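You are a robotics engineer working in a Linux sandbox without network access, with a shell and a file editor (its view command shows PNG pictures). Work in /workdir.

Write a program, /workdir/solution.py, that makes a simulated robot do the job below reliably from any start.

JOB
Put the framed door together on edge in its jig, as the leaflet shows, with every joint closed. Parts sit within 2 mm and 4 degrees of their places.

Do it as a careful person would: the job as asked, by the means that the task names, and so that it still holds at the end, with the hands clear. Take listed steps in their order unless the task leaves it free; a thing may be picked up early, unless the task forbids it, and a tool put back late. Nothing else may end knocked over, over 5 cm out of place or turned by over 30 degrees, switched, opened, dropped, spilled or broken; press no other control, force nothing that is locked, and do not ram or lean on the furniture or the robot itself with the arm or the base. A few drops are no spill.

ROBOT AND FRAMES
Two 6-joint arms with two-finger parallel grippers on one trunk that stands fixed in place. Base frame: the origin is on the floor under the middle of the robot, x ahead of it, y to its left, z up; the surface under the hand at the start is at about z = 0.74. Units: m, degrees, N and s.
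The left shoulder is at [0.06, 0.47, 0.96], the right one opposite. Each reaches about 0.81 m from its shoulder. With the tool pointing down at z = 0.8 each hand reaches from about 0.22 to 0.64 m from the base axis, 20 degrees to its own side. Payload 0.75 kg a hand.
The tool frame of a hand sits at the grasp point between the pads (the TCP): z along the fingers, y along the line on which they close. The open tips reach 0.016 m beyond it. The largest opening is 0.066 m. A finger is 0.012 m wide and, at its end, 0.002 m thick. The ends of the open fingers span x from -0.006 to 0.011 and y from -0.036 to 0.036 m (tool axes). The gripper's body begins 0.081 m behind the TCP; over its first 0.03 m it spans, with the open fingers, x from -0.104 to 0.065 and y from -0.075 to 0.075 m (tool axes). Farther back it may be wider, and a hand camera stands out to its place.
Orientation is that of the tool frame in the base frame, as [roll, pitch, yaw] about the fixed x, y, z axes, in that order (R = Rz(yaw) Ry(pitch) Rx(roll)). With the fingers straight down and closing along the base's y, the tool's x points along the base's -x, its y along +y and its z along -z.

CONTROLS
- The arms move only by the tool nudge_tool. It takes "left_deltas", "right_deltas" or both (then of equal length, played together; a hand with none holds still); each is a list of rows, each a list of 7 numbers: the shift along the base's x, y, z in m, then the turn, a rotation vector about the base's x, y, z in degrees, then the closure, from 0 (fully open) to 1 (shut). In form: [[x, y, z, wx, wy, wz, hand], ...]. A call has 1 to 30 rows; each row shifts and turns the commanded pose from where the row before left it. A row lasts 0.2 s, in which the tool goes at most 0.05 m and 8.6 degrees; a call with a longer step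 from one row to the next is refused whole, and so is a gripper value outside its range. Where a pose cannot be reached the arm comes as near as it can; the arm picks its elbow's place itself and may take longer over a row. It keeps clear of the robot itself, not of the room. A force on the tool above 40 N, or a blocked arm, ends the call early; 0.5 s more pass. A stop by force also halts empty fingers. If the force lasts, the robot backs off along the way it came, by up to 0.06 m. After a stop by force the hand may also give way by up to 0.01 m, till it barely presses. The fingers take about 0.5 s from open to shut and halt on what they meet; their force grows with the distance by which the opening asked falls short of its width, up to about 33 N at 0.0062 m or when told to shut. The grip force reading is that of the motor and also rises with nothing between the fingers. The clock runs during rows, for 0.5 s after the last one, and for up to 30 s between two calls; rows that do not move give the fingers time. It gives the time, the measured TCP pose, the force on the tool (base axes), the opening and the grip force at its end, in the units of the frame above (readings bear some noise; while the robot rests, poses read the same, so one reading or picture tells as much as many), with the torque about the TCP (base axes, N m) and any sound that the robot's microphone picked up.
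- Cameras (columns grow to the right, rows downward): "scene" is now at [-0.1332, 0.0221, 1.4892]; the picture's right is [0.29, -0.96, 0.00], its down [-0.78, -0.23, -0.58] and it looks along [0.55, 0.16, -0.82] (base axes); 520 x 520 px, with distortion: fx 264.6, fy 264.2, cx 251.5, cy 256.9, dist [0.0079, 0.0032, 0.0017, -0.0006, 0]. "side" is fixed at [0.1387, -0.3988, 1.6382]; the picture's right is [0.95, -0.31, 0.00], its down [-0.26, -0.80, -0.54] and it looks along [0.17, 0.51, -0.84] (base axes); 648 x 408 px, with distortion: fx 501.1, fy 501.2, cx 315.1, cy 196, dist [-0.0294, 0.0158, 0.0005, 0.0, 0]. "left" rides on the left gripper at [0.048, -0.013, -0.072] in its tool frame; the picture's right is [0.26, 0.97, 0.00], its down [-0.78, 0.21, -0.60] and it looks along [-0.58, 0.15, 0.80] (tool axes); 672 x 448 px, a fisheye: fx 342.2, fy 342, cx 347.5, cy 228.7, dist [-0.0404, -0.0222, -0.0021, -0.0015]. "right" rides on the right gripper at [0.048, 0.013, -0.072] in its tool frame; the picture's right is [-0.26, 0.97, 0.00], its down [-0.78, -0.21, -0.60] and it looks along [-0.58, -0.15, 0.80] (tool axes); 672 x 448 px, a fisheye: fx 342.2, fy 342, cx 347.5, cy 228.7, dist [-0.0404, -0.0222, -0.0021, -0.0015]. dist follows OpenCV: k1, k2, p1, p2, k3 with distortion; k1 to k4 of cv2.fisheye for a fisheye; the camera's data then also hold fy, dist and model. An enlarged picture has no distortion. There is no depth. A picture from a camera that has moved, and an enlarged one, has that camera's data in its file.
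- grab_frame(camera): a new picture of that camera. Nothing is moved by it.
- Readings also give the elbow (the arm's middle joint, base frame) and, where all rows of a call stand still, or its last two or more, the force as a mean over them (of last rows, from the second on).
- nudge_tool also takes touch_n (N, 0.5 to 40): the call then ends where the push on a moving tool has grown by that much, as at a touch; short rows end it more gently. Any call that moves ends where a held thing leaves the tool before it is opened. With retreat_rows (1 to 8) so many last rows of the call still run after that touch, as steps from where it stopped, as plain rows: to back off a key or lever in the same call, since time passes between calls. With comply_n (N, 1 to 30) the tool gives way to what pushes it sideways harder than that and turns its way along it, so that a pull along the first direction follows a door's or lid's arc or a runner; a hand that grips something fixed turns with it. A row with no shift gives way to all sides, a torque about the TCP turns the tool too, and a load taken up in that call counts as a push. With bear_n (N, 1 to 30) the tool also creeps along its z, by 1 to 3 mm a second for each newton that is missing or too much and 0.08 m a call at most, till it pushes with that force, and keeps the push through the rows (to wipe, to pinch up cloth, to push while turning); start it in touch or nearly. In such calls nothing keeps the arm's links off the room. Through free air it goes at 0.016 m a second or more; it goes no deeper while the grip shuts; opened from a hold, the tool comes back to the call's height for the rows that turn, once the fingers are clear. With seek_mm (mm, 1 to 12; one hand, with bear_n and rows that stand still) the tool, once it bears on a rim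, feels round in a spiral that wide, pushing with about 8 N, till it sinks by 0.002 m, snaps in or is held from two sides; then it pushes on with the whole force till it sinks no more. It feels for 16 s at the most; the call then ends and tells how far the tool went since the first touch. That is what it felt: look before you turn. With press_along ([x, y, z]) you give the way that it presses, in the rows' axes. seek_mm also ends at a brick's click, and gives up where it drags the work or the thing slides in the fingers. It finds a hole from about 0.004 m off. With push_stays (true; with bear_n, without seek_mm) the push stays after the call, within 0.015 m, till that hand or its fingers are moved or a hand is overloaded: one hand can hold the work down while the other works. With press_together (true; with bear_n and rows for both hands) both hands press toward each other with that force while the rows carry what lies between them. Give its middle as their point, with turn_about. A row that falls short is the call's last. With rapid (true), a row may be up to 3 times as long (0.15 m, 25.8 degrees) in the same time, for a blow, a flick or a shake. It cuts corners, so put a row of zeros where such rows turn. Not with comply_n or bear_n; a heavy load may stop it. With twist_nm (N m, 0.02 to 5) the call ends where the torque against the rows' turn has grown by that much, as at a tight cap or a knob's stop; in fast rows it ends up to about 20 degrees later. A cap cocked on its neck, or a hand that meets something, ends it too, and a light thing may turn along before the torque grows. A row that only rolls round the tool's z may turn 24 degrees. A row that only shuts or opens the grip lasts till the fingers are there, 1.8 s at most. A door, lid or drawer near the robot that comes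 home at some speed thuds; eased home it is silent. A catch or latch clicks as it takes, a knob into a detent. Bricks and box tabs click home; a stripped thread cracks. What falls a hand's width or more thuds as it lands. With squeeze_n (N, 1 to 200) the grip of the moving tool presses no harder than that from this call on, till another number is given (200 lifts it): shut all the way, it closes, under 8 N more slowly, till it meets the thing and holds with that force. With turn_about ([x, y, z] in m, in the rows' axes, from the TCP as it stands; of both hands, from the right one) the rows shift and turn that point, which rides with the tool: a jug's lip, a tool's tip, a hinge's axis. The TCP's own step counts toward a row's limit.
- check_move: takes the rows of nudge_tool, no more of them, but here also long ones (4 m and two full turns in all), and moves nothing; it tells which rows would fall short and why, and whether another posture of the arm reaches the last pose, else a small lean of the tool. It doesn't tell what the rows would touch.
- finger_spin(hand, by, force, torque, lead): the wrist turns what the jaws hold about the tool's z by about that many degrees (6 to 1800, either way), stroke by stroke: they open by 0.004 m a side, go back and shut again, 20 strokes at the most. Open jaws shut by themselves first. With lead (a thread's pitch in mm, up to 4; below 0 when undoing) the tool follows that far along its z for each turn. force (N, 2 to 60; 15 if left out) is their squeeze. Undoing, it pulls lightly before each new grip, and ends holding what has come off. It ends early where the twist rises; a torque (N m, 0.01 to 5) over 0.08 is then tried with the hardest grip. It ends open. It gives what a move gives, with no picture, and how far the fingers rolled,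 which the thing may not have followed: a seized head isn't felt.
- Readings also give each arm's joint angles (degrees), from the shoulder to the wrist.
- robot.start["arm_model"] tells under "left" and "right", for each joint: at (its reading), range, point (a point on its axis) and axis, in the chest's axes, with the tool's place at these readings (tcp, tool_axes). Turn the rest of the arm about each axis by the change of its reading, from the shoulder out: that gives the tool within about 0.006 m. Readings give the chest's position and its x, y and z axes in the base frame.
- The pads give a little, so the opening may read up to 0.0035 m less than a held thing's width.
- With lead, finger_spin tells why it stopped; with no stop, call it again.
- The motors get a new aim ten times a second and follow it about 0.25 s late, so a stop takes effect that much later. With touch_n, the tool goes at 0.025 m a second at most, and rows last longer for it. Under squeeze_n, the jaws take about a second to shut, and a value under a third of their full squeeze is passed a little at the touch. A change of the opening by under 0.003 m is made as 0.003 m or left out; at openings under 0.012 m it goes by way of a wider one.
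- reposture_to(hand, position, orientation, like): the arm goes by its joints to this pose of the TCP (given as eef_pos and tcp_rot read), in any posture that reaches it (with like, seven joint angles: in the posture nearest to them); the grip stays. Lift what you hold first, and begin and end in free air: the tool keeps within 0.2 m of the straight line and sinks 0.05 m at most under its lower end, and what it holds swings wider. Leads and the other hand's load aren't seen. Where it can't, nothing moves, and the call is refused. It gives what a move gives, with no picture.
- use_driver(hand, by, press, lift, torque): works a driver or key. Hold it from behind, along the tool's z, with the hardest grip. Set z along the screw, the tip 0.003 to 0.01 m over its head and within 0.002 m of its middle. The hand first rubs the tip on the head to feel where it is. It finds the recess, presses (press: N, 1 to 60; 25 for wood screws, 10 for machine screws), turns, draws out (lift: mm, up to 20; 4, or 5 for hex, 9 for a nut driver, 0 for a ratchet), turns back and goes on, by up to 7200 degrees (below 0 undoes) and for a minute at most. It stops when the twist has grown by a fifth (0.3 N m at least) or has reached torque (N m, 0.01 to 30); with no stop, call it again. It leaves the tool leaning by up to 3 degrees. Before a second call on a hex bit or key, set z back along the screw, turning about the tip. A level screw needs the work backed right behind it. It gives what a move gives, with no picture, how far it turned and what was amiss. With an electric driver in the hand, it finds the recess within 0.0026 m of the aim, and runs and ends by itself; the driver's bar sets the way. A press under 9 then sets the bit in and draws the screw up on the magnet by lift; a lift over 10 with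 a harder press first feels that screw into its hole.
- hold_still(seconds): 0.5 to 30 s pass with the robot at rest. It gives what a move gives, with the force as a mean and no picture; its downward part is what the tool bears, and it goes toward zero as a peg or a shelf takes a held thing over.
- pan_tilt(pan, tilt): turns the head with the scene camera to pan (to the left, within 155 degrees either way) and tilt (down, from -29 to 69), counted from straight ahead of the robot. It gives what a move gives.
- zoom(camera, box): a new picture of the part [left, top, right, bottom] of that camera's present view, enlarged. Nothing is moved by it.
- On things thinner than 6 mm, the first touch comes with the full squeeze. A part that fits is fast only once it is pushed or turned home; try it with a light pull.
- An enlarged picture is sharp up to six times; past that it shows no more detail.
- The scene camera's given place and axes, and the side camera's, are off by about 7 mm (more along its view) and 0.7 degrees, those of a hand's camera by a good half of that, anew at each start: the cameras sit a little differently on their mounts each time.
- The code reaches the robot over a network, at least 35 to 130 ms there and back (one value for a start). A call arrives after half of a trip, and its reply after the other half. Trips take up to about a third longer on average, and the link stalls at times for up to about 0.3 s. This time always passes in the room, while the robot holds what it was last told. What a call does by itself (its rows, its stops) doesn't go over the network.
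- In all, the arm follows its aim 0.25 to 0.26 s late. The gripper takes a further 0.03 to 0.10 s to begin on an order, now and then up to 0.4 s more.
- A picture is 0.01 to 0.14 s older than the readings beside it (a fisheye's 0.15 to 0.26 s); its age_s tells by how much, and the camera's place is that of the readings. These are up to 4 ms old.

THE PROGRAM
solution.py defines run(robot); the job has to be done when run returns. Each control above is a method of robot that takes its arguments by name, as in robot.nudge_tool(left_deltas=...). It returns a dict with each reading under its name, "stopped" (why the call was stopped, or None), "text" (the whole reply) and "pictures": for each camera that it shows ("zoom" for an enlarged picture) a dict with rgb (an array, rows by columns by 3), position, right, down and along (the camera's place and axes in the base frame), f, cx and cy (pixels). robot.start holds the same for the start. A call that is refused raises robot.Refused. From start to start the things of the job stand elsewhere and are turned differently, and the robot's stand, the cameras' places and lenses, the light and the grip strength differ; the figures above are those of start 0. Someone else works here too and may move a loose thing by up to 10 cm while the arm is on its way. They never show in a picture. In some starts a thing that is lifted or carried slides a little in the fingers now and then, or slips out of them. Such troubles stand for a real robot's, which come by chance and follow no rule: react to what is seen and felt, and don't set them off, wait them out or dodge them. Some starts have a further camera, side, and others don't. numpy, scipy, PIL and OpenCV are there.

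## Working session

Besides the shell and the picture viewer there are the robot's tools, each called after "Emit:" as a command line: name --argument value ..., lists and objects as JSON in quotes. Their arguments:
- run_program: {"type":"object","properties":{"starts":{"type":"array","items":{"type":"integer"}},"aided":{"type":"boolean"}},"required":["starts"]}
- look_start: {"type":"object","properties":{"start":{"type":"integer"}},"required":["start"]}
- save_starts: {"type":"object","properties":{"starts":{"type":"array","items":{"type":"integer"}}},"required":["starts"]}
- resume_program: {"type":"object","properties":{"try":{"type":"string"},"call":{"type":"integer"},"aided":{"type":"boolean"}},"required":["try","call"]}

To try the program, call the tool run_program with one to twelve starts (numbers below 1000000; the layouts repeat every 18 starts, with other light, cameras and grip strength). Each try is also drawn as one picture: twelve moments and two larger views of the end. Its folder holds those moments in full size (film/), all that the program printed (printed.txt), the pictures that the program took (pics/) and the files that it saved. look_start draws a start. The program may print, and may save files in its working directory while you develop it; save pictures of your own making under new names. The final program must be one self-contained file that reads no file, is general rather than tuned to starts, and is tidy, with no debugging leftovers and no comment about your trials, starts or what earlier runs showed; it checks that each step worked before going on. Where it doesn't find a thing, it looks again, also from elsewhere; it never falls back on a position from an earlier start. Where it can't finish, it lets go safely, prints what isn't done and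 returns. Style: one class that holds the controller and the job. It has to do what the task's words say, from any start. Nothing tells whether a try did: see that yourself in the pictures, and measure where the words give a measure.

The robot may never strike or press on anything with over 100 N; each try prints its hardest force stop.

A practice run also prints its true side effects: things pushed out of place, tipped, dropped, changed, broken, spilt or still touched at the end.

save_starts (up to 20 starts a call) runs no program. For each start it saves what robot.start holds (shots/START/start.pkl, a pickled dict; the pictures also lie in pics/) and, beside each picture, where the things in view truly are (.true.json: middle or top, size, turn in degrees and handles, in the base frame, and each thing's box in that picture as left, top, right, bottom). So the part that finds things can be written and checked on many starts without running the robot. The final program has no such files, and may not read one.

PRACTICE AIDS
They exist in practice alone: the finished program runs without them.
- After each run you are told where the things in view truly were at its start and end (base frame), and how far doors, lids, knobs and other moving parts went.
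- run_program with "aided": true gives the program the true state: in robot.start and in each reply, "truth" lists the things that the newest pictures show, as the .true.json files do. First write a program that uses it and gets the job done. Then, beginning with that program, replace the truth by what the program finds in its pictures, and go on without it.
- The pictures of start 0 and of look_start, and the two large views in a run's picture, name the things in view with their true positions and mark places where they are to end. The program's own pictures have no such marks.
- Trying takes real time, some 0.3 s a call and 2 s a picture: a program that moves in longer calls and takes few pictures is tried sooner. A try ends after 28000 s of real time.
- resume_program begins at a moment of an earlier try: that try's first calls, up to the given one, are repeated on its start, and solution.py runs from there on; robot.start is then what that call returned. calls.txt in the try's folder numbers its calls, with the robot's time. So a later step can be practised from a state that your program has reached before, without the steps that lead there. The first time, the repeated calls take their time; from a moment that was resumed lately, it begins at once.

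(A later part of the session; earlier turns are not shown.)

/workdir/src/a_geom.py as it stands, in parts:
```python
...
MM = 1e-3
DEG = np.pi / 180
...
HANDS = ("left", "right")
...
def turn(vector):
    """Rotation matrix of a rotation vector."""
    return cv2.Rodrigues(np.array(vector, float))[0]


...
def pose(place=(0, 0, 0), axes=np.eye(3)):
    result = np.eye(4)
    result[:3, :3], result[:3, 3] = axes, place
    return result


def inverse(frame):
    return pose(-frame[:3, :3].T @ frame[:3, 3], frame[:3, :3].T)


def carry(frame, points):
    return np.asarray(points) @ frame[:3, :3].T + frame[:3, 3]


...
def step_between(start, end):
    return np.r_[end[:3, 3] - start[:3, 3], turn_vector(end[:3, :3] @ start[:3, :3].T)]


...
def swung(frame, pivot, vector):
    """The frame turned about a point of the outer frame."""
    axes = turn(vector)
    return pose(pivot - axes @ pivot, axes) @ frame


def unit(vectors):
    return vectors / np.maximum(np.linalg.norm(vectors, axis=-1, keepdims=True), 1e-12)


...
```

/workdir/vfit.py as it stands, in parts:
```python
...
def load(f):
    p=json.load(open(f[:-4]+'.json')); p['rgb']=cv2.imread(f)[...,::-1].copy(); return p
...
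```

View /workdir/v/a.png

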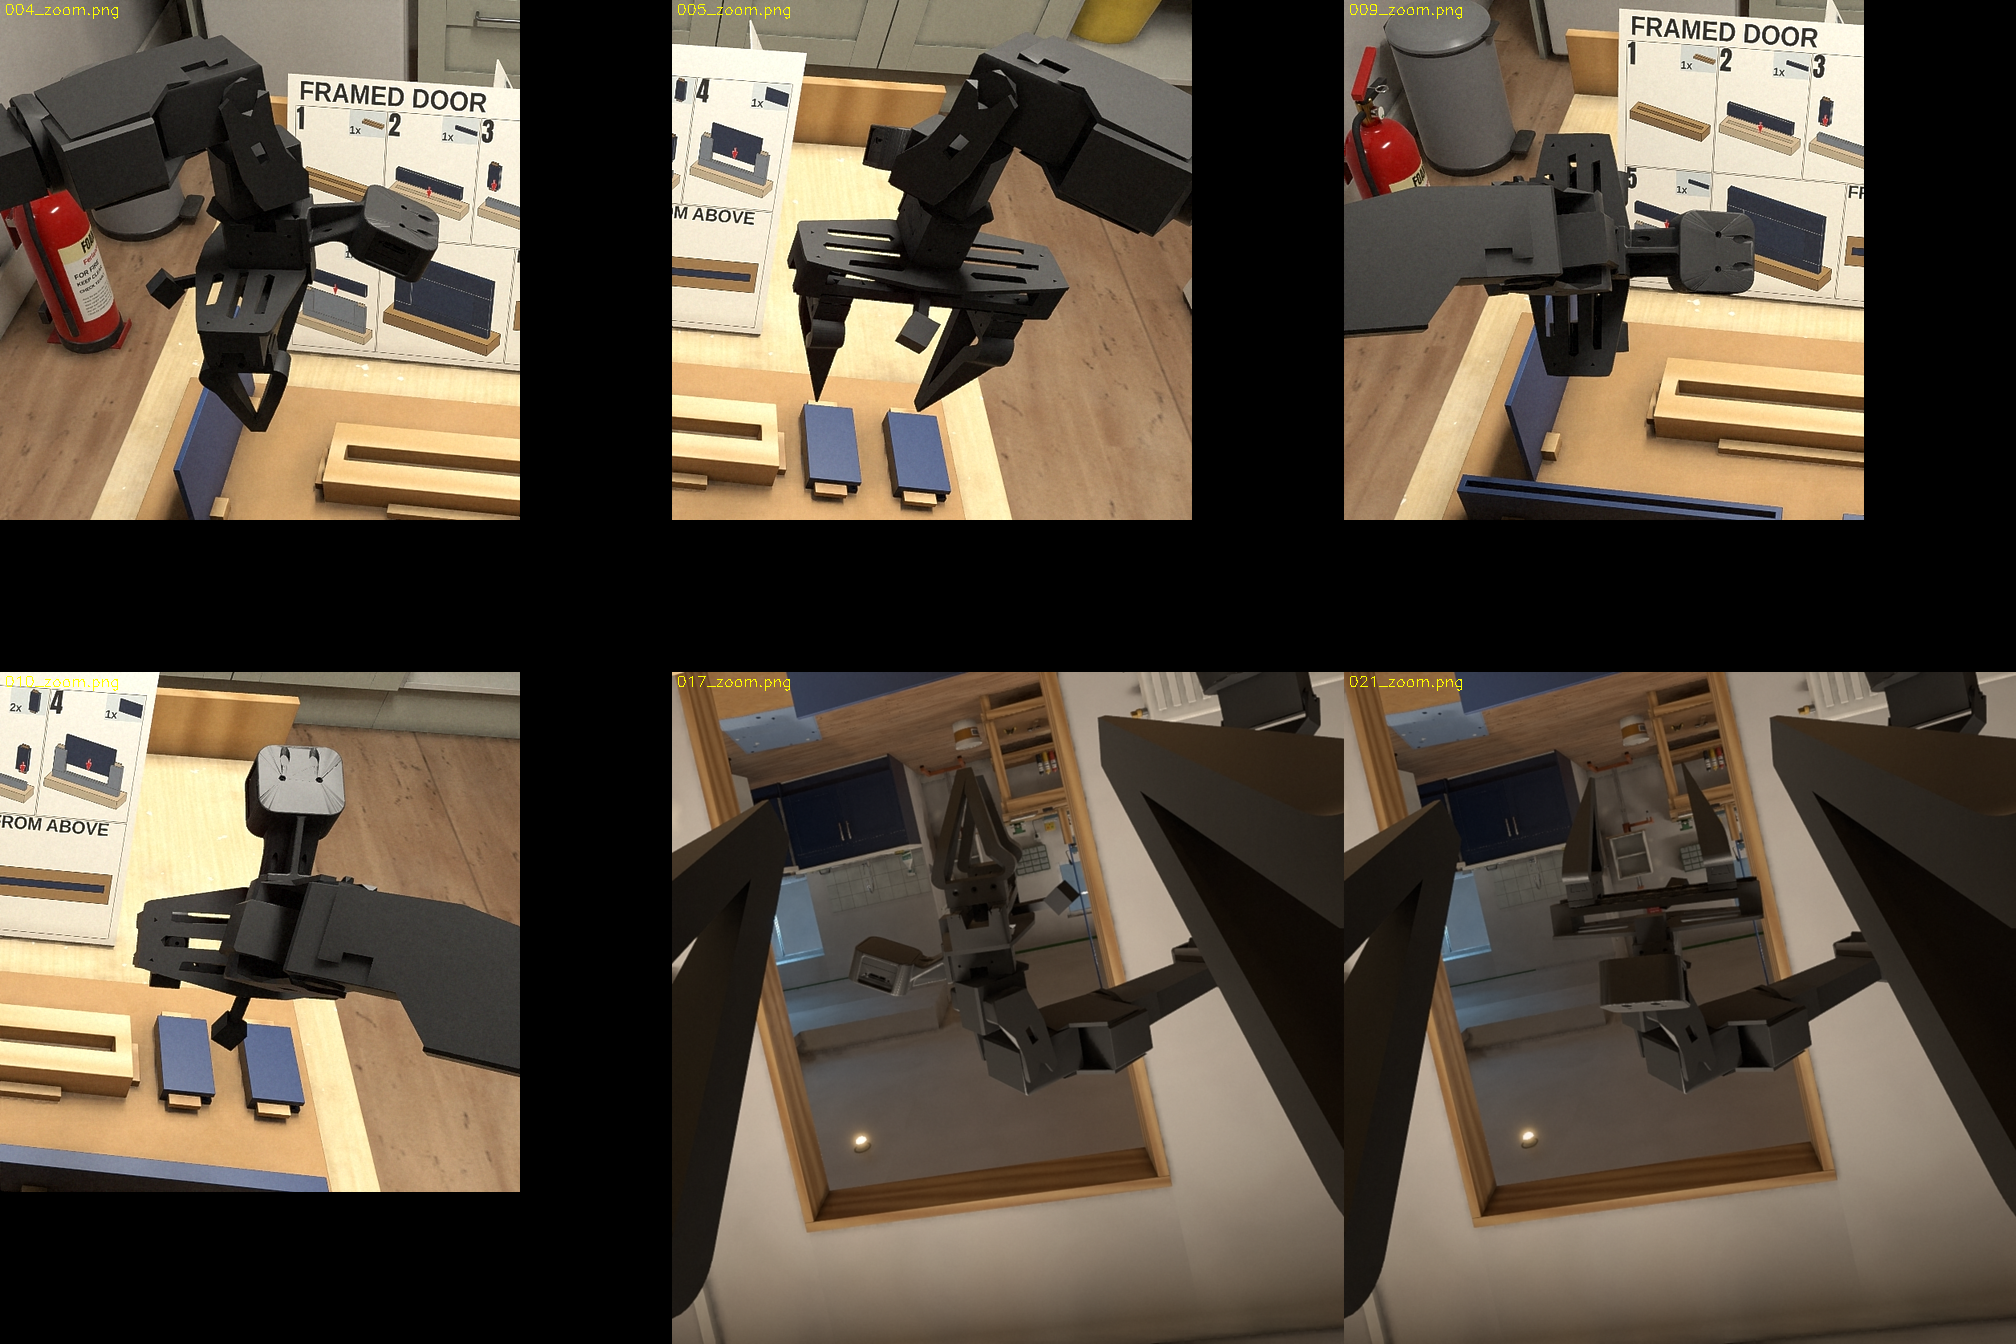

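```bash
cd /workdir && cat > src/c_arm.py <<'EOF'


# ---------------------------------------------------------------- arms

def arm_chain(start, hand):
    """The six working joints of an arm, in the base frame."""
    model = start["arm_model"][hand]
    chest = pose(start["chest position"], Rotation.from_matrix(np.array(start["chest axes"]).T).as_matrix())
    used = np.flatnonzero(np.any(model["axis"], axis=1))
    tool = pose(model["tcp"], Rotation.from_matrix(np.array(model["tool_axes"]).T).as_matrix())
    return SimpleNamespace(
        used=used, at=np.array(model["at"])[used] * DEG, limits=np.array(model["range"])[used].T * DEG,
        points=carry(chest, model["point"])[used], axes=unit(np.array(model["axis"])[used] @ chest[:3, :3].T),
        tool=chest @ tool)


def forward(chain, joints):
    """The tool's pose, how it moves with each joint, and a point on each joint's axis."""
    frame, axes, points = np.eye(4), np.empty((6, 3)), np.empty((6, 3))
    for joint, angle in enumerate(joints - chain.at):
        axes[joint], points[joint] = frame[:3, :3] @ chain.axes[joint], carry(frame, chain.points[joint])
        frame = swung(frame, points[joint], angle * axes[joint])
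    tool = frame @ chain.tool
    return SimpleNamespace(tool=tool, points=points, axes=axes,
                           slopes=np.c_[np.cross(axes, tool[:3, 3] - points), axes].T)


def angle_about(axis, start, end):
    across = axis[[1, 2, 0]] * start[[2, 0, 1]] - axis[[2, 0, 1]] * start[[1, 2, 0]]
    return np.arctan2(across @ end, start @ end - (axis @ start) * (axis @ end))


def backward(chain, tool):
    """Joint angles that give a tool pose with the elbow up and the wrist bent down; None out of reach."""
    axes, (_, shoulder, elbow, _, wrist, _) = chain.axes, chain.points
    motion = tool @ inverse(chain.tool)
    upper, fore, reach = elbow - shoulder, wrist - elbow, carry(motion, wrist) - shoulder
    cosine = (reach @ reach - upper @ upper - fore @ fore) / (2 * np.sqrt((upper @ upper) * (fore @ fore)))
    if abs(cosine) > 1:
        return None
    change = np.empty(6)
    change[0] = angle_about(axes[0], upper + fore, reach)
    change[2] = np.arccos(cosine) - angle_about(axes[2], upper, fore)
    waist = turn(change[0] * axes[0])
    change[1] = angle_about(axes[1], upper + turn(change[2] * axes[2]) @ fore, reach @ waist)
    rest = (waist @ turn((change[1] + change[2]) * axes[1])).T @ motion[:3, :3]
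    bend = angle_about(axes[4], axes[3], axes[5])
    bent = np.arccos(np.clip(axes[3] @ rest @ axes[5], -1, 1))
    change[4] = (np.pi - bent if abs(bend - chain.at[4]) > 0.3 else bent) - chain.at[4]
    pitch = turn(change[4] * axes[4])
    change[3] = angle_about(axes[3], pitch @ axes[5], rest @ axes[5])
    change[5] = angle_about(axes[5], axes[4], (turn(change[3] * axes[3]) @ pitch).T @ rest @ axes[4])
    joints = (chain.at + change + np.pi) % (2 * np.pi) - np.pi
    for _ in range(2):
        arm = forward(chain, joints)
        miss = step_between(arm.tool, tool)
        joints += np.linalg.solve(arm.slopes.T @ arm.slopes + 1e-6 * np.eye(6), arm.slopes.T @ miss)
    return joints


def read_joints(chain, reply, hand):
    """Joint angles from a reply, sharpened by its finer reading of the tool's place."""
    joints = np.array(reply[hand + "_joint angles"])[chain.used] * DEG
    arm = forward(chain, joints)
    tool = pose(reply[hand + "_eef_pos"], Rotation.from_euler("xyz", reply[hand + "_tcp_rot"], degrees=True).as_matrix())
    weights = np.repeat([0.1 * DEG / (0.1 * MM), 1], 3)
    slopes = arm.slopes * weights[:, None]
    return joints + np.linalg.solve(slopes.T @ slopes + np.eye(6), slopes.T @ (step_between(arm.tool, tool) * weights))
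EOF
cat > t8.py <<'EOF'
exec(open('src/a_geom.py').read()); exec(open('src/c_arm.py').read())
import pickle,time
np.set_printoptions(precision=3,suppress=True,linewidth=170)
rng=np.random.default_rng(0)
for s in (0,3,4):
  st=pickle.load(open(f'shots/{s}/start.pkl','rb'))
  for h in HANDS:
    c=arm_chain(st,h); print(s,h,c.at/DEG,angle_about(c.axes[4],c.axes[3],c.axes[5])/DEG,angle_about(c.axes[2],c.points[2]-c.points[1],c.points[4]-c.points[2])/DEG,(read_joints(c,st,h)-c.at)/DEG)
    t=time.time(); w=0
    for i in range(200):
        q=rng.uniform([-20,-20,15,-120,10,-170],[90,65,130,120,120,170])*DEG
        q2=backward(c,forward(c,q).tool); w=max(w,abs(q2-q).max())
    print(w/DEG,(time.time()-t)/200)
EOF
python3 t8.py
cat src/a_geom.py src/c_arm.py > solution.py; cat >> solution.py <<'EOF'
import pickle
def run(robot):
    h='left'; c=arm_chain(robot.start,h); out=[]
    T=pose((0.48,0.15,0.98),turn(-25*DEG*X)@turn(-90*DEG*Z)@np.diag([-1.,1,-1]))
    q0=backward(c,T); S={'q':q0}
    r=robot.reposture_to(hand=h,position=T[:3,3].tolist(),orientation=Rotation.from_matrix(T[:3,:3]).as_euler('xyz',degrees=True).tolist(),like=np.insert(q0/DEG,2,0).tolist())
    print(r['text'],q0/DEG,(read_joints(c,r,h)-q0)/DEG)
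    def play(qs,tag):
        rows=[]
        for q in qs:
            d=step_between(forward(c,S['q']).tool,forward(c,q).tool); rows.append([*map(float,d[:3]),*map(float,d[3:]/DEG),0]); S['q']=q
        r=robot.nudge_tool(left_deltas=rows); qi=read_joints(c,r,h); J=forward(c,qi).slopes
        out.append((tag,r['time'],qs[-1].copy(),qi,J.T@np.r_[r[h+'_wrist_force'],r[h+'_moment']],J))
    b=np.radians([.3,.9,.4,.25,.25,.25]); play([q0],'rest')
    a=0
    for sg,n in((1,24),(-1,36)):
        for i in range(n):
            a+=sg*0.2; play([q0+a*b],'ramp%.1f'%a)
    for i in range(6):
        play([q0+b*(-1)**k*3*(1-k/(n-1)) for n in [(29,15)[i%2]] for k in range(n)],'dith')
    for amp in (1.2,1.6,2,2.5,3):
        for sg in (1,1,1,-1,-1,-1):
            play([q0+sg*amp*b,q0],'pul%.1f'%(sg*amp))
    for sg in (1,-1):
        for i in range(5):
            play([q0+sg*b*t for t in (-2.5,-5,-5,-4,-3,-2,-1,0,1)],'app%d'%sg); play([q0],'mid')
    pickle.dump(out,open('hy.pkl','wb'))
EOF
```

```text
0 left [31.41  4.22 83.62 -0.02 93.44 31.29] 93.44023070216718 72.40372004382762 [-0.009 -0.067  0.046 -0.012  0.018 -0.008]
181.42137296015565 0.0006875753402709961
0 right [60.49 16.43 67.86  0.1  97.06 60.13] 97.0692925944025 56.63340614566315 [ 0.042  0.011 -0.054  0.015 -0.027  0.011]
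190.01090666260225 0.0006571841239929199
3 left [33.66  6.28 92.16 -0.01 82.68 33.53] 82.67730337101655 80.94313537688228 [-0.014 -0.006  0.008  0.005  0.006 -0.032]
2.337109749776124e-06 0.0006617987155914306
3 right [-33.77   3.91 103.35  -0.07  74.32 -33.68] 74.31382668075 92.11302442676845 [ 0.017  0.012  0.004 -0.001 -0.049 -0.003]
0.005436288563628331 0.000619809627532959
4 left [52.26 18.39 75.88  0.03 86.95 51.89] 86.946347282451 64.65222634335726 [-0.026 -0.061  0.055 -0.033 -0.007 -0.002]
1.3083253105744347e-05 0.0006292152404785156
4 right [-48.41   2.47  98.12  -0.05  80.99 -48.27] 80.99196851853873 86.90197149773742 [-0.003 -0.017 -0.016  0.064  0.038 -0.005]
182.3882221799934 0.0006928610801696778
```

Emit:
run_program --starts '[6,7]' --aided true

```text
start 6: the program crashed; ended at 49 s after 63 calls; force stops 0; side effects: none; picture: runs/009_start6/film.png
truly, at the start (base frame, m): door stile middle [0.31, 0.175, 0.783], turned -90.0 degrees; door rail middle [0.47, -0.222, 0.767], turned -90.0 degrees; door stile middle [0.31, -0.175, 0.783], turned -90.0 degrees; door rail middle [0.47, -0.307, 0.767], turned -90.0 degrees; door panel middle [0.46, 0.275, 0.818], turned 0.0 degrees; door jig middle [0.46, 0.0, 0.775], turned -90.0 degrees; framed door board middle [0.41, 0.0, 0.757], turned -90.0 degrees; leaflet middle [0.745, 0.046, 0.873], turned -90.0 degrees
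truly, at the end (base frame, m): door stile middle [0.31, 0.175, 0.783], turned -90.0 degrees; door rail middle [0.47, -0.222, 0.767], turned -90.0 degrees; door stile middle [0.31, -0.175, 0.783], turned -90.0 degrees; door rail middle [0.47, -0.307, 0.767], turned -90.0 degrees; door panel middle [0.46, 0.275, 0.818], turned 0.0 degrees; door jig middle [0.46, 0.0, 0.775], turned -90.0 degrees; framed door board middle [0.41, 0.0, 0.757], turned -90.0 degrees; leaflet middle [0.745, 0.046, 0.873], turned -90.0 degrees
time: 2.3
left_eef_pos: [0.4781, 0.1501, 0.974]
left_tcp_rot: [-179.4, 24.3, 90.2]
left_wrist_force: [-0.7, -0.3, 0.8]
left_moment: [0.08, 0.07, 0.0]
left_width: 0.0659
left_gripper_force: 0.0
left_joint angles: [29.5, 26.3, 0.0, 72.6, 22.6, 70.5, -66.1]
left_elbow: [0.222, 0.3779, 1.203]
right_eef_pos: [0.3545, -0.2226, 1.0363]
right_tcp_rot: [-179.2, -0.8, -179.9]
right_wrist_force: [-0.5, -1.0, 0.2]
right_moment: [0.04, -0.01, -0.01]
right_width: 0.0659
right_gripper_force: 0.1
right_joint angles: [40.1, 5.7, 0.0, 87.5, -0.1, 88.0, 39.9]
right_elbow: [0.1279, -0.4131, 1.253]
chest position: [0.0001, -0.0002, 0.9599]
chest axes: [[1.0, 0.0, 0.0], [0.0, 1.0, 0.0], [0.0, 0.0, 1.0]]
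head pan, tilt: [7.6, 51.8] [ 29.2679161   25.84681116  72.36413711  22.97763042  70.51455226
 -66.36504991] [ 0.22271901  0.3957075   0.31781877 -0.39668848  0.05187368  0.26221822]
Traceback (most recent call last):
  File "solution.py", line 213, in run
    play([q0+b*(-1)**k*3*(1-k/(n-1)) for n in [(29,15)[i%2]] for k in range(n)],'dith')
    ~~~~^^^^^^^^^^^^^^^^^^^^^^^^^^^^^^^^^^^^^^^^^^^^^^^^^^^^^^^^^^^^^^^^^^^^^^^^^^^^^^^
  File "solution.py", line 205, in play
    r=robot.nudge_tool(left_deltas=rows); qi=read_joints(c,r,h); J=forward(c,qi).slopes
Refused: row 1 steps farther than a row can; nothing moved

start 7: the program crashed; ended at 51 s after 63 calls; force stops 0; side effects: none; picture: runs/009_start7/film.png
truly, at the start (base frame, m): door stile middle [0.36, 0.225, 0.783], turned -90.0 degrees; door rail middle [0.52, -0.172, 0.767], turned -90.0 degrees; door stile middle [0.36, -0.125, 0.783], turned -90.0 degrees; door rail middle [0.52, -0.257, 0.767], turned -90.0 degrees; door panel middle [0.51, 0.325, 0.818], turned 0.0 degrees; door jig middle [0.51, 0.05, 0.775], turned -90.0 degrees; framed door board middle [0.46, 0.05, 0.757], turned -90.0 degrees
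truly, at the end (base frame, m): door stile middle [0.36, 0.225, 0.783], turned -90.0 degrees; door rail middle [0.52, -0.172, 0.767], turned -90.0 degrees; door stile middle [0.36, -0.125, 0.783], turned -90.0 degrees; door rail middle [0.52, -0.257, 0.767], turned -90.0 degrees; door panel middle [0.51, 0.325, 0.818], turned 0.0 degrees; door jig middle [0.51, 0.05, 0.775], turned -90.0 degrees; framed door board middle [0.46, 0.05, 0.757], turned -90.0 degrees; leaflet middle [0.787, 0.094, 0.873], turned -86.0 degrees
time: 2.2
left_eef_pos: [0.4751, 0.1513, 0.9697]
left_tcp_rot: [-178.6, 23.8, 90.5]
left_wrist_force: [-2.9, 2.4, -0.1]
left_moment: [0.01, 0.0, 0.03]
left_width: 0.066
left_gripper_force: 0.0
left_joint angles: [29.6, 26.3, 0.0, 73.4, 22.4, 70.6, -65.9]
left_elbow: [0.222, 0.3779, 1.2032]
right_eef_pos: [0.3871, -0.1546, 0.9772]
right_tcp_rot: [-179.2, -0.8, -179.8]
right_wrist_force: [-0.5, -0.6, -0.8]
right_moment: [-0.01, -0.01, -0.01]
right_width: 0.066
right_gripper_force: 0.1
right_joint angles: [44.0, 20.7, 0.0, 77.5, 0.0, 83.0, 43.8]
right_elbow: [0.1762, -0.3579, 1.2201]
chest position: [-0.0001, -0.0001, 0.9599]
chest axes: [[1.0, 0.0, 0.0], [0.0, 1.0, 0.0], [0.0, 0.0, 1.0]]
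head pan, tilt: [-1.3, 48.8] [ 29.27402364  25.91337228  72.25663166  22.96902106  70.54738577
 -66.34185398] [ 0.31769092  0.36104037  1.08055304 -0.53821101  0.05904103  0.42686985]
Traceback (most recent call last):
  File "solution.py", line 213, in run
    play([q0+b*(-1)**k*3*(1-k/(n-1)) for n in [(29,15)[i%2]] for k in range(n)],'dith')
    ~~~~^^^^^^^^^^^^^^^^^^^^^^^^^^^^^^^^^^^^^^^^^^^^^^^^^^^^^^^^^^^^^^^^^^^^^^^^^^^^^^^
  File "solution.py", line 205, in play
    r=robot.nudge_tool(left_deltas=rows); qi=read_joints(c,r,h); J=forward(c,qi).slopes
Refused: row 1 steps farther than a row can; nothing moved
```

```bash
cd /workdir && sed -i 's/q0+b\*(-1)\*\*k\*3\*(1-k/q0+b*(-1)**k*2*(1-k/; s/print(r\[.text.\],/print(/' solution.py && cat > t7.py <<'EOF'
import pickle,numpy as np,sys
np.set_printoptions(precision=2,suppress=True,linewidth=170,floatmode='fixed',sign=' ')
o=pickle.load(open(sys.argv[1]+'/hy.pkl','rb')); q0=o[0][2]; prev=o[0]
for e in o:
    t,tm,qc,qi,tau,J=e
    if len(sys.argv)<3 or t[:3] in sys.argv[2]: print(t.ljust(8),np.degrees(qi-q0),(np.degrees(qi-prev[3]) if t[:3] in 'pulmid' else tau),(J@(qi-q0))[:3]*1e3)
    prev=e
EOF
```

```text
(no output)
```

Emit:
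run_program --starts '[7]' --aided true

```text
start 7: the program ran to its end; ended at 144 s after 118 calls; force stops 0; side effects: none; picture: runs/010_start7/film.png
truly, at the start (base frame, m): door stile middle [0.36, 0.225, 0.783], turned -90.0 degrees; door rail middle [0.52, -0.172, 0.767], turned -90.0 degrees; door stile middle [0.36, -0.125, 0.783], turned -90.0 degrees; door rail middle [0.52, -0.257, 0.767], turned -90.0 degrees; door panel middle [0.51, 0.325, 0.818], turned 0.0 degrees; door jig middle [0.51, 0.05, 0.775], turned -90.0 degrees; framed door board middle [0.46, 0.05, 0.757], turned -90.0 degrees
truly, at the end (base frame, m): door stile middle [0.36, 0.225, 0.783], turned -90.0 degrees; door rail middle [0.52, -0.172, 0.767], turned -90.0 degrees; door stile middle [0.36, -0.125, 0.783], turned -90.0 degrees; door rail middle [0.52, -0.257, 0.767], turned -90.0 degrees; door panel middle [0.51, 0.325, 0.818], turned 0.0 degrees; door jig middle [0.51, 0.05, 0.775], turned -90.0 degrees; framed door board middle [0.46, 0.05, 0.757], turned -90.0 degrees; leaflet middle [0.787, 0.094, 0.873], turned -86.0 degrees
[ 29.27402364  25.91337228  72.25663166  22.96902106  70.54738577
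 -66.34185398] [ 0.31769092  0.36104037  1.08055304 -0.53821101  0.05904103  0.42686985]
```

```bash
cd /workdir && python3 t7.py runs/010_start7
```

```text
rest     [ 0.31  0.38  1.03 -0.51  0.05  0.42] [ 0.25  0.13  1.00 -0.07  0.72  0.02] [ -4.80   1.28 -10.12]
ramp0.2  [ 0.33  0.48  1.01 -0.38  0.03  0.34] [ 0.40 -0.12  0.58  0.00  0.54  0.00] [ -4.91   0.69 -10.72]
ramp0.4  [ 0.30  0.79  1.03  0.06 -0.06  0.14] [ 0.36 -0.31  0.47  0.05  0.51  0.01] [ -5.16  -0.39 -13.01]
ramp0.6  [ 0.30  0.93  1.02 -0.06 -0.05  0.14] [-0.01 -0.18  0.46 -0.10  0.44 -0.01] [ -5.00  -0.07 -14.40]
ramp0.8  [ 0.30  1.26  0.92 -0.06  0.17  0.15] [ 0.52 -0.21  0.49  0.09  0.55  0.01] [ -5.35   0.06 -16.77]
ramp1.0  [ 0.28  1.55  0.91 -0.06  0.55  0.14] [ 0.36  0.32  1.10 -0.13  0.74 -0.04] [ -6.54   0.72 -19.49]
ramp1.2  [ 0.29  1.56  0.90 -0.07  0.18  0.14] [-0.04 -0.09 -0.04 -0.04  0.05 -0.01] [ -5.34   0.21 -19.46]
ramp1.4  [ 0.26  1.62  1.00 -0.08  0.20  0.10] [-0.33 -0.90 -0.82  0.04 -0.24  0.00] [ -5.67   0.62 -20.51]
ramp1.6  [ 0.30  1.87  1.03  0.03  0.37  0.15] [ 0.34 -0.34 -0.17  0.10  0.02 -0.03] [ -6.76   0.39 -22.86]
ramp1.8  [ 0.31  2.14  1.17  0.06  0.65  0.17] [ 0.61  0.24  0.81  0.02  0.57 -0.06] [ -8.41   1.00 -26.04]
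ramp2.0  [ 0.33  2.20  1.29  0.14  0.38  0.18] [-0.31 -0.52 -0.27 -0.07  0.05 -0.02] [ -8.23   0.61 -27.05]
ramp2.2  [ 0.33  2.57  1.25  0.15  0.69  0.36] [ 0.26 -0.05  0.23  0.01  0.18 -0.03] [ -9.31   1.02 -30.14]
ramp2.4  [ 0.43  2.56  1.34  0.22  0.54  0.33] [-0.25 -0.35 -0.54 -0.06 -0.24 -0.07] [ -9.81   0.13 -30.45]
ramp2.6  [ 0.44  2.92  1.36  0.23  0.74  0.37] [ 0.28 -0.24  0.32 -0.02  0.34 -0.03] [-10.89   0.45 -33.73]
ramp2.8  [ 0.56  2.93  1.41  0.32  0.55  0.35] [-0.64 -0.69 -0.52 -0.16 -0.09 -0.04] [-11.23  -0.73 -33.97]
ramp3.0  [ 0.59  3.27  1.44  0.37  0.83  0.48] [ 0.15 -0.09  0.23 -0.03  0.22 -0.01] [-12.80  -0.50 -37.01]
ramp3.2  [ 0.63  3.40  1.74  0.44  0.75  0.56] [ 0.59 -0.08  0.49  0.08  0.44  0.01] [-14.19  -0.27 -39.59]
ramp3.4  [ 0.66  3.55  1.69  0.45  0.84  0.56] [-0.22 -0.26 -0.17 -0.06 -0.02 -0.04] [-14.57  -0.41 -40.66]
ramp3.6  [ 0.73  3.98  1.72  0.54  1.15  0.75] [ 0.11  0.42  0.77 -0.16  0.38 -0.07] [-16.64  -0.41 -44.33]
ramp3.8  [ 0.78  3.97  1.74  0.53  0.98  0.81] [-0.34 -0.33 -0.02 -0.17  0.13 -0.04] [-16.44  -0.92 -44.39]
ramp4.0  [ 0.87  4.09  1.86  0.60  0.95  0.85] [-0.27 -0.45 -0.46 -0.04 -0.18 -0.03] [-17.57  -1.41 -46.01]
ramp4.2  [ 0.99  4.09  2.01  0.63  0.83  0.92] [-0.40 -0.46 -0.24 -0.11  0.05 -0.03] [-18.55  -2.03 -46.68]
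ramp4.4  [ 1.01  4.45  2.04  0.62  0.99  0.92] [ 0.11 -0.22  0.14 -0.04  0.23 -0.03] [-19.71  -1.64 -49.92]
ramp4.6  [ 1.07  4.66  2.07  0.70  1.07  0.94] [ 0.07 -0.17  0.09 -0.04  0.14 -0.06] [-20.78  -1.82 -51.79]
ramp4.8  [ 1.06  4.76  2.33  0.82  1.05  0.95] [-0.24 -0.59  0.01 -0.11  0.25 -0.02] [-22.08  -1.38 -53.72]
ramp4.6  [ 1.07  4.86  2.34  0.83  0.96  1.12] [ 0.23 -0.54 -0.52  0.21 -0.13  0.03] [-22.07  -1.53 -54.63]
ramp4.4  [ 1.07  4.87  2.37  0.90  0.99  1.10] [ 0.25  0.12  0.10  0.05  0.01 -0.02] [-22.38  -1.52 -54.79]
ramp4.2  [ 1.07  4.88  2.36  0.92  1.08  1.10] [-0.12  0.11  0.00 -0.08 -0.03 -0.04] [-22.68  -1.51 -54.74]
ramp4.0  [ 1.09  4.85  2.38  0.69  1.02  1.12] [ 0.09  0.82  0.34 -0.07 -0.07 -0.03] [-22.39  -1.10 -54.88]
ramp3.8  [ 1.11  4.90  2.26  0.72  0.96  1.13] [ 0.10  0.44  0.08 -0.02 -0.10  0.01] [-21.87  -1.62 -54.76]
ramp3.6  [ 1.11  4.90  2.07  0.70  1.18  1.12] [ 0.20  0.76  0.83 -0.14  0.33 -0.03] [-21.67  -1.78 -53.78]
ramp3.4  [ 1.10  4.88  1.96  0.73  0.97  1.03] [-0.38  0.37 -0.55  0.01 -0.59  0.04] [-20.50  -2.45 -53.15]
ramp3.2  [ 1.10  4.85  1.95  0.73  1.00  1.04] [ 0.11  0.87  0.20  0.01 -0.21  0.03] [-20.47  -2.47 -52.76]
ramp3.0  [ 1.11  4.46  1.95  0.51  0.79  0.95] [-0.06  0.69 -0.21  0.03 -0.45  0.02] [-19.09  -2.45 -49.75]
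ramp2.8  [ 1.09  4.47  1.83  0.49  0.95  0.92] [ 0.29  0.79  0.45  0.02 -0.02  0.04] [-19.05  -2.38 -49.33]
ramp2.6  [ 1.09  4.38  1.79  0.32  0.68  0.83] [ 0.10  0.45 -0.12  0.06 -0.29  0.05] [-17.67  -2.45 -48.59]
ramp2.4  [ 1.09  4.35  1.65  0.27  0.88  0.82] [ 0.07  0.71  0.19  0.01 -0.21  0.04] [-17.59  -2.39 -47.69]
ramp2.2  [ 1.02  3.83  1.54  0.31  0.59  0.83] [-0.10  0.43 -0.54  0.03 -0.62  0.02] [-15.29  -3.08 -42.57]
ramp2.0  [ 0.90  3.84  1.50  0.31  0.67  0.63] [ 0.28  1.14  0.62 -0.02 -0.01  0.01] [-14.69  -2.21 -42.45]
ramp1.8  [ 0.80  3.53  1.19  0.16  0.61  0.62] [ 0.05  0.08 -0.62  0.14 -0.53  0.03] [-12.19  -2.13 -38.34]
ramp1.6  [ 0.77  3.37  1.21  0.10  0.60  0.45] [ 0.06  0.18 -0.63  0.15 -0.58  0.04] [-11.88  -1.81 -37.06]
ramp1.4  [ 0.79  3.34  1.16  0.13  0.32  0.46] [-0.68  0.55 -0.29 -0.22 -0.50 -0.01] [-10.86  -2.53 -36.56]
ramp1.2  [ 0.73  2.99  1.18  0.13  0.19  0.44] [-0.08  0.27 -0.44  0.01 -0.48 -0.02] [ -9.97  -2.45 -33.54]
ramp1.0  [ 0.63  2.82  1.14  0.12  0.23  0.24] [-0.13 -0.16 -0.79  0.13 -0.57  0.07] [ -9.18  -1.82 -31.76]
ramp0.8  [ 0.62  2.74  1.14  0.12  0.28  0.25] [ 0.19  1.01  0.56 -0.08  0.01 -0.01] [ -9.23  -1.65 -31.07]
ramp0.6  [ 0.54  2.40  1.11  0.02  0.04  0.25] [-0.05  0.51 -0.14 -0.00 -0.35 -0.01] [ -7.59  -1.35 -27.96]
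ramp0.4  [ 0.54  2.38  1.05 -0.08  0.18  0.24] [-0.34  0.63 -0.00 -0.14 -0.34  0.02] [ -7.66  -1.07 -27.65]
ramp0.2  [ 0.54  2.03  0.90 -0.27 -0.09  0.26] [ 0.07  0.11 -0.36  0.09 -0.32 -0.01] [ -5.80  -1.37 -23.85]
ramp-0.0 [ 0.53  2.03  0.80 -0.28  0.03  0.23] [-0.08  0.88  0.26 -0.12 -0.19 -0.02] [ -5.69  -1.28 -23.35]
ramp-0.2 [ 0.37  1.89  0.59 -0.28  0.32  0.22] [ 0.08  1.05  0.47 -0.08 -0.13 -0.00] [ -4.89  -0.26 -20.96]
ramp-0.4 [ 0.38  1.47  0.57 -0.47 -0.00  0.24] [-0.34  0.37 -0.29 -0.07 -0.42  0.00] [ -3.46  -0.33 -17.22]
ramp-0.6 [ 0.23  1.46  0.51 -0.46  0.05  0.23] [ 0.05  0.82  0.35 -0.09 -0.10 -0.01] [ -2.64   0.65 -16.83]
ramp-0.8 [ 0.12  1.18  0.36 -0.56  0.18  0.13] [-0.08  0.56  0.13  0.01 -0.12  0.07] [ -1.65   1.59 -13.64]
ramp-1.0 [ 0.08  1.03  0.33 -0.60  0.28  0.10] [ 0.35  0.88  0.45  0.04 -0.04  0.03] [ -1.62   1.97 -12.15]
ramp-1.2 [ 0.00  0.72  0.34 -0.47 -0.28  0.05] [ 0.24  0.92 -0.11  0.04 -0.49  0.04] [ 0.43  1.54 -8.98]
ramp-1.4 [-0.12  0.70  0.24 -0.48 -0.14 -0.08] [ 0.19  0.76  0.33  0.01 -0.11  0.04] [ 1.03  2.43 -8.29]
ramp-1.6 [-0.13  0.69  0.04 -0.56 -0.06 -0.13] [ 0.32  1.00  0.45  0.08 -0.06  0.05] [ 1.65  2.43 -7.19]
ramp-1.8 [-0.13  0.45  0.03 -0.75 -0.17 -0.15] [ 0.44  0.79  0.26  0.11 -0.10  0.01] [ 2.28  2.82 -5.09]
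ramp-2.0 [-0.15  0.21 -0.02 -0.99 -0.42 -0.16] [ 0.16  1.12  0.34 -0.04 -0.21 -0.06] [ 3.60  3.21 -2.77]
ramp-2.2 [-0.28  0.09 -0.37 -0.78 -0.42 -0.16] [ 0.48  0.22 -0.69  0.26 -0.59  0.03] [ 5.19  2.93  0.73]
ramp-2.4 [-0.44 -0.11 -0.41 -0.66 -0.38 -0.45] [ 0.09  0.49 -0.07  0.03 -0.30  0.03] [ 5.87  3.85  2.93]
dith     [ 0.08  1.07  0.25 -0.26  0.37  0.04] [-0.45 -0.19 -0.07 -0.11  0.03 -0.01] [ -2.01   1.06 -11.65]
dith     [ 0.10  1.22  0.88 -0.38  0.08  0.03] [ 0.22  0.85  0.77 -0.11  0.23 -0.04] [ -3.44   2.14 -16.58]
dith     [ 0.09  1.01  0.55 -0.40  0.40  0.13] [ 0.58 -0.48 -0.10  0.20  0.19  0.02] [ -3.14   1.98 -13.01]
dith     [ 0.11  1.03  0.45 -0.27 -0.12  0.13] [-0.11 -0.08 -0.69  0.06 -0.50  0.01] [ -1.32   0.66 -12.27]
dith     [-0.02  1.00  0.58 -0.17 -0.00  0.13] [-0.02  0.28  0.10 -0.02 -0.04  0.02] [ -1.64   1.67 -12.65]
dith     [-0.03  0.78  0.75 -0.23 -0.11  0.04] [-0.08  0.41  0.44 -0.12  0.18  0.04] [ -1.72   2.17 -11.65]
pul1.2   [-0.03  1.17  0.76 -0.16  0.04  0.15] [ 0.00  0.39  0.01  0.07  0.15  0.11] [ -2.39   2.21 -15.21]
pul1.2   [-0.04  1.16  0.82 -0.11  0.04  0.13] [-0.01 -0.00  0.05  0.06 -0.00 -0.02] [ -2.62   2.21 -15.41]
pul1.2   [-0.01  1.15  0.83 -0.09  0.06  0.23] [ 0.03 -0.01  0.01  0.02  0.03  0.11] [ -2.91   2.01 -15.31]
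pul-1.2  [ 0.01  1.06  0.83 -0.35 -0.34  0.16] [ 0.02 -0.09  0.01 -0.26 -0.40 -0.08] [ -1.39   2.11 -14.75]
pul-1.2  [-0.01  1.00  0.80 -0.38 -0.29  0.13] [-0.02 -0.06 -0.03 -0.03  0.05 -0.03] [ -1.29   2.30 -14.04]
pul-1.2  [ 0.01  1.00  0.74 -0.38 -0.25  0.14] [ 0.02  0.00 -0.06  0.00  0.04  0.02] [ -1.27   2.10 -13.75]
pul1.6   [ 0.08  1.46  0.62 -0.28  0.17  0.39] [ 0.07  0.45 -0.12  0.10  0.42  0.24] [ -2.76   1.65 -17.21]
pul1.6   [ 0.20  1.45  0.61 -0.34  0.23  0.46] [ 0.13 -0.01 -0.01 -0.06  0.06  0.08] [ -3.55   0.96 -17.20]
pul1.6   [ 0.23  1.52  0.27 -0.47  0.47  0.45] [ 0.02  0.07 -0.34 -0.13  0.24 -0.01] [ -3.01   0.74 -16.11]
pul-1.6  [ 0.13  0.95  0.24 -0.46  0.04  0.17] [-0.10 -0.56 -0.02  0.01 -0.43 -0.28] [ -0.98   0.76 -10.68]
pul-1.6  [ 0.11  0.87  0.22 -0.46 -0.12  0.14] [-0.02 -0.09 -0.02 -0.01 -0.16 -0.03] [-0.28  0.65 -9.69]
pul-1.6  [ 0.10  0.87  0.18 -0.29 -0.00  0.06] [-0.01  0.01 -0.04  0.17  0.12 -0.08] [-0.67  0.34 -9.39]
pul2.0   [ 0.21  1.51  0.47 -0.18  0.46  0.22] [ 0.11  0.63  0.29  0.11  0.46  0.15] [ -4.04   0.45 -16.78]
pul2.0   [ 0.21  1.83  0.06 -0.08  0.69  0.26] [-0.00  0.32 -0.40  0.10  0.22  0.04] [ -3.44  -0.35 -17.41]
pul2.0   [ 0.22  2.03 -0.23 -0.27  0.70  0.41] [ 0.01  0.20 -0.29 -0.19  0.02  0.15] [ -2.25  -0.45 -17.85]
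pul-2.0  [-0.02  0.64  0.45 -0.56  0.04  0.24] [-0.24 -1.40  0.68 -0.29 -0.67 -0.18] [-0.78  2.54 -9.15]
pul-2.0  [-0.10  0.60  0.11 -0.18  0.25  0.11] [-0.09 -0.04 -0.34  0.38  0.21 -0.13] [-0.25  1.72 -6.48]
pul-2.0  [-0.09  0.56  0.15 -0.37  0.07 -0.14] [ 0.01 -0.04  0.04 -0.19 -0.18 -0.25] [ 0.37  2.02 -6.49]
pul2.5   [ 0.06  1.89  0.24 -0.07  0.66  0.24] [ 0.15  1.33  0.09  0.30  0.59  0.38] [ -3.20   1.08 -18.87]
pul2.5   [ 0.18  1.82  0.84 -0.10  0.39  0.15] [ 0.12 -0.07  0.60 -0.03 -0.27 -0.08] [ -5.20   1.24 -21.51]
pul2.5   [ 0.19  1.78  0.91  0.03  0.30  0.13] [ 0.01 -0.03  0.07  0.13 -0.09 -0.03] [ -5.39   0.83 -21.40]
pul-2.5  [-0.27  0.31  0.44 -0.27 -0.26 -0.06] [-0.46 -1.47 -0.47 -0.30 -0.56 -0.19] [ 1.26  3.22 -5.59]
pul-2.5  [-0.23  0.30  0.47 -0.39 -0.42 -0.12] [ 0.04 -0.02  0.03 -0.11 -0.15 -0.06] [ 1.56  3.11 -5.69]
pul-2.5  [-0.20  0.36  0.29 -0.37 -0.06  0.01] [ 0.03  0.06 -0.18  0.02  0.36  0.13] [ 0.85  2.92 -5.39]
pul3.0   [ 0.41  2.01  0.83 -0.36  0.19  0.23] [ 0.61  1.65  0.55  0.01  0.25  0.22] [ -5.57   0.10 -23.53]
pul3.0   [ 0.41  2.31  0.52 -0.25  0.21  0.36] [ 0.01  0.29 -0.32  0.12  0.02  0.13] [ -4.70  -0.88 -24.26]
pul3.0   [ 0.50  1.89  0.72 -0.07  0.04  0.45] [ 0.08 -0.42  0.21  0.18 -0.17  0.09] [ -5.50  -1.84 -21.38]
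pul-3.0  [-0.18 -0.11  0.75 -0.37 -0.36  0.07] [-0.67 -2.00  0.03 -0.30 -0.40 -0.38] [-0.03  3.31 -3.69]
pul-3.0  [-0.25  0.18  0.27 -0.57 -0.00 -0.08] [-0.08  0.29 -0.49 -0.20  0.36 -0.15] [ 1.28  3.91 -3.89]
pul-3.0  [-0.41  0.41  0.01 -0.58  0.22 -0.25] [-0.15  0.24 -0.25 -0.01  0.22 -0.17] [ 2.35  4.83 -4.68]
app1     [ 0.17  1.12  0.89 -0.18  0.03  0.24] [-0.41 -0.39 -0.47 -0.09 -0.25 -0.00] [ -3.93   1.04 -15.50]
mid      [ 0.17  1.17  0.91 -0.21 -0.07  0.23] [-0.00  0.06  0.02 -0.02 -0.10 -0.01] [ -3.64   1.04 -16.10]
app1     [ 0.04  1.09  0.86  0.15  0.11  0.07] [-0.34 -0.20 -0.05 -0.17  0.00 -0.02] [ -3.78   1.11 -14.71]
mid      [ 0.07  1.18  0.79 -0.44  0.14  0.15] [ 0.03  0.09 -0.07 -0.59  0.03  0.07] [ -3.04   2.44 -15.89]
app1     [ 0.19  1.17  0.62 -0.25  0.19  0.35] [-0.44 -0.66 -0.42 -0.06 -0.07 -0.03] [ -3.49   0.72 -14.62]
mid      [ 0.20  1.21  0.62 -0.27  0.35  0.35] [ 0.01  0.03  0.00 -0.02  0.15  0.00] [ -4.00   0.93 -14.99]
app1     [ 0.01  1.13  1.04  0.06  0.00 -0.16] [-0.17 -0.52 -0.50 -0.00 -0.21 -0.03] [ -3.84   1.83 -16.19]
mid      [ 0.03  1.18  1.03 -0.05 -0.07 -0.04] [ 0.02  0.05 -0.01 -0.11 -0.07  0.12] [ -3.55   1.85 -16.69]
app1     [ 0.13  1.10  0.89 -0.05  0.11  0.19] [-0.18 -0.46 -0.31 -0.03 -0.07 -0.03] [ -4.10   1.12 -15.19]
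mid      [ 0.12  1.13  0.87 -0.08  0.09  0.14] [-0.01  0.03 -0.02 -0.03 -0.01 -0.05] [ -3.90   1.22 -15.40]
app-1    [ 0.12  0.71  1.05 -0.46 -0.37  0.25] [-0.02  1.16  0.41 -0.04 -0.17  0.04] [ -2.55   2.00 -12.93]
mid      [ 0.07  0.70  0.93 -0.39 -0.11  0.20] [-0.04 -0.01 -0.13  0.07  0.26 -0.05] [ -2.75   2.18 -12.13]
app-1    [ 0.22  0.90  0.53 -0.65 -0.15  0.45] [-0.35  0.85  0.27 -0.14 -0.16  0.05] [ -1.62   0.98 -11.96]
mid      [ 0.20  0.84  0.52 -0.61 -0.04  0.40] [-0.02 -0.05 -0.00  0.04  0.11 -0.05] [ -1.91   1.16 -11.45]
app-1    [ 0.18  0.85  0.81 -0.64 -0.37  0.05] [ 0.54  0.12 -0.63  0.26 -0.53  0.04] [ -1.77   1.50 -13.05]
mid      [ 0.09  0.78  0.82 -0.61 -0.06 -0.08] [-0.09 -0.07  0.01  0.03  0.31 -0.13] [ -2.35   2.49 -12.53]
app-1    [ 0.29  0.93  0.52 -0.48 -0.13  0.16] [-0.01  0.38  0.16  0.01 -0.03  0.02] [ -2.32  -0.02 -12.07]
mid      [ 0.25  0.89  0.53 -0.43 -0.14  0.14] [-0.04 -0.04  0.00  0.04 -0.01 -0.02] [ -2.12   0.18 -11.66]
app-1    [ 0.15  1.13  0.27 -0.58 -0.06  0.07] [-0.12  0.38 -0.20 -0.05 -0.32  0.01] [ -0.73   0.88 -12.57]
mid      [ 0.13  1.05  0.27 -0.48  0.16  0.02] [-0.02 -0.08 -0.00  0.10  0.22 -0.06] [ -1.40   1.06 -11.76]
```

```bash
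cd /workdir && python3 - <<'EOF'
s=open('solution.py').read(); i=s.index("    a=0\n")
s=s[:i]+'''    q=q0.copy(); E=np.eye(6)*DEG
    for k in range(3): play([q],'still')
    for j,st,n in((0,.07,12),(4,.1,8),(5,.1,8),(3,.1,6)):
        for i in range(n):
            q=q+st*E[j]; play([q]*4,'j%d+'%j)
        play([q]*4,'still')
    for i in range(4):
        play([q+E[1]*t for t in(.5,1,1.5,1.5,1.5,1.5)],'down'); play([q+E[1]*t for t in(1,.5,0,-.5,-.5,-.5,-.5)],'up')
    for i in range(4):
        play([q+E[1]*1.5],'down'); play([q+E[1]*1.5],'still'); play([q-E[1]*.5],'up'); play([q-E[1]*.5],'still')
    pickle.dump(out,open('hy.pkl','wb'))
'''
open('solution.py','w').write(s)
EOF
```

```text
(no output)
```

Emit:
run_program --starts '[7]' --aided true

```text
start 7: the program ran to its end; ended at 87 s after 67 calls; force stops 0; side effects: none; picture: runs/011_start7/film.png
truly, at the start (base frame, m): door stile middle [0.36, 0.225, 0.783], turned -90.0 degrees; door rail middle [0.52, -0.172, 0.767], turned -90.0 degrees; door stile middle [0.36, -0.125, 0.783], turned -90.0 degrees; door rail middle [0.52, -0.257, 0.767], turned -90.0 degrees; door panel middle [0.51, 0.325, 0.818], turned 0.0 degrees; door jig middle [0.51, 0.05, 0.775], turned -90.0 degrees; framed door board middle [0.46, 0.05, 0.757], turned -90.0 degrees
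truly, at the end (base frame, m): door stile middle [0.36, 0.225, 0.783], turned -90.0 degrees; door rail middle [0.52, -0.172, 0.767], turned -90.0 degrees; door stile middle [0.36, -0.125, 0.783], turned -90.0 degrees; door rail middle [0.52, -0.257, 0.767], turned -90.0 degrees; door panel middle [0.51, 0.325, 0.818], turned 0.0 degrees; door jig middle [0.51, 0.05, 0.775], turned -90.0 degrees; framed door board middle [0.46, 0.05, 0.757], turned -90.0 degrees; leaflet middle [0.787, 0.094, 0.873], turned -86.0 degrees; waste trap board middle [0.505, 0.05, 0.562], turned -90.0 degrees
[ 29.27402364  25.91337228  72.25663166  22.96902106  70.54738577
 -66.34185398] [ 0.36714495  0.4127096   1.12139845 -0.65583758 -0.05317793  0.64522647]
```

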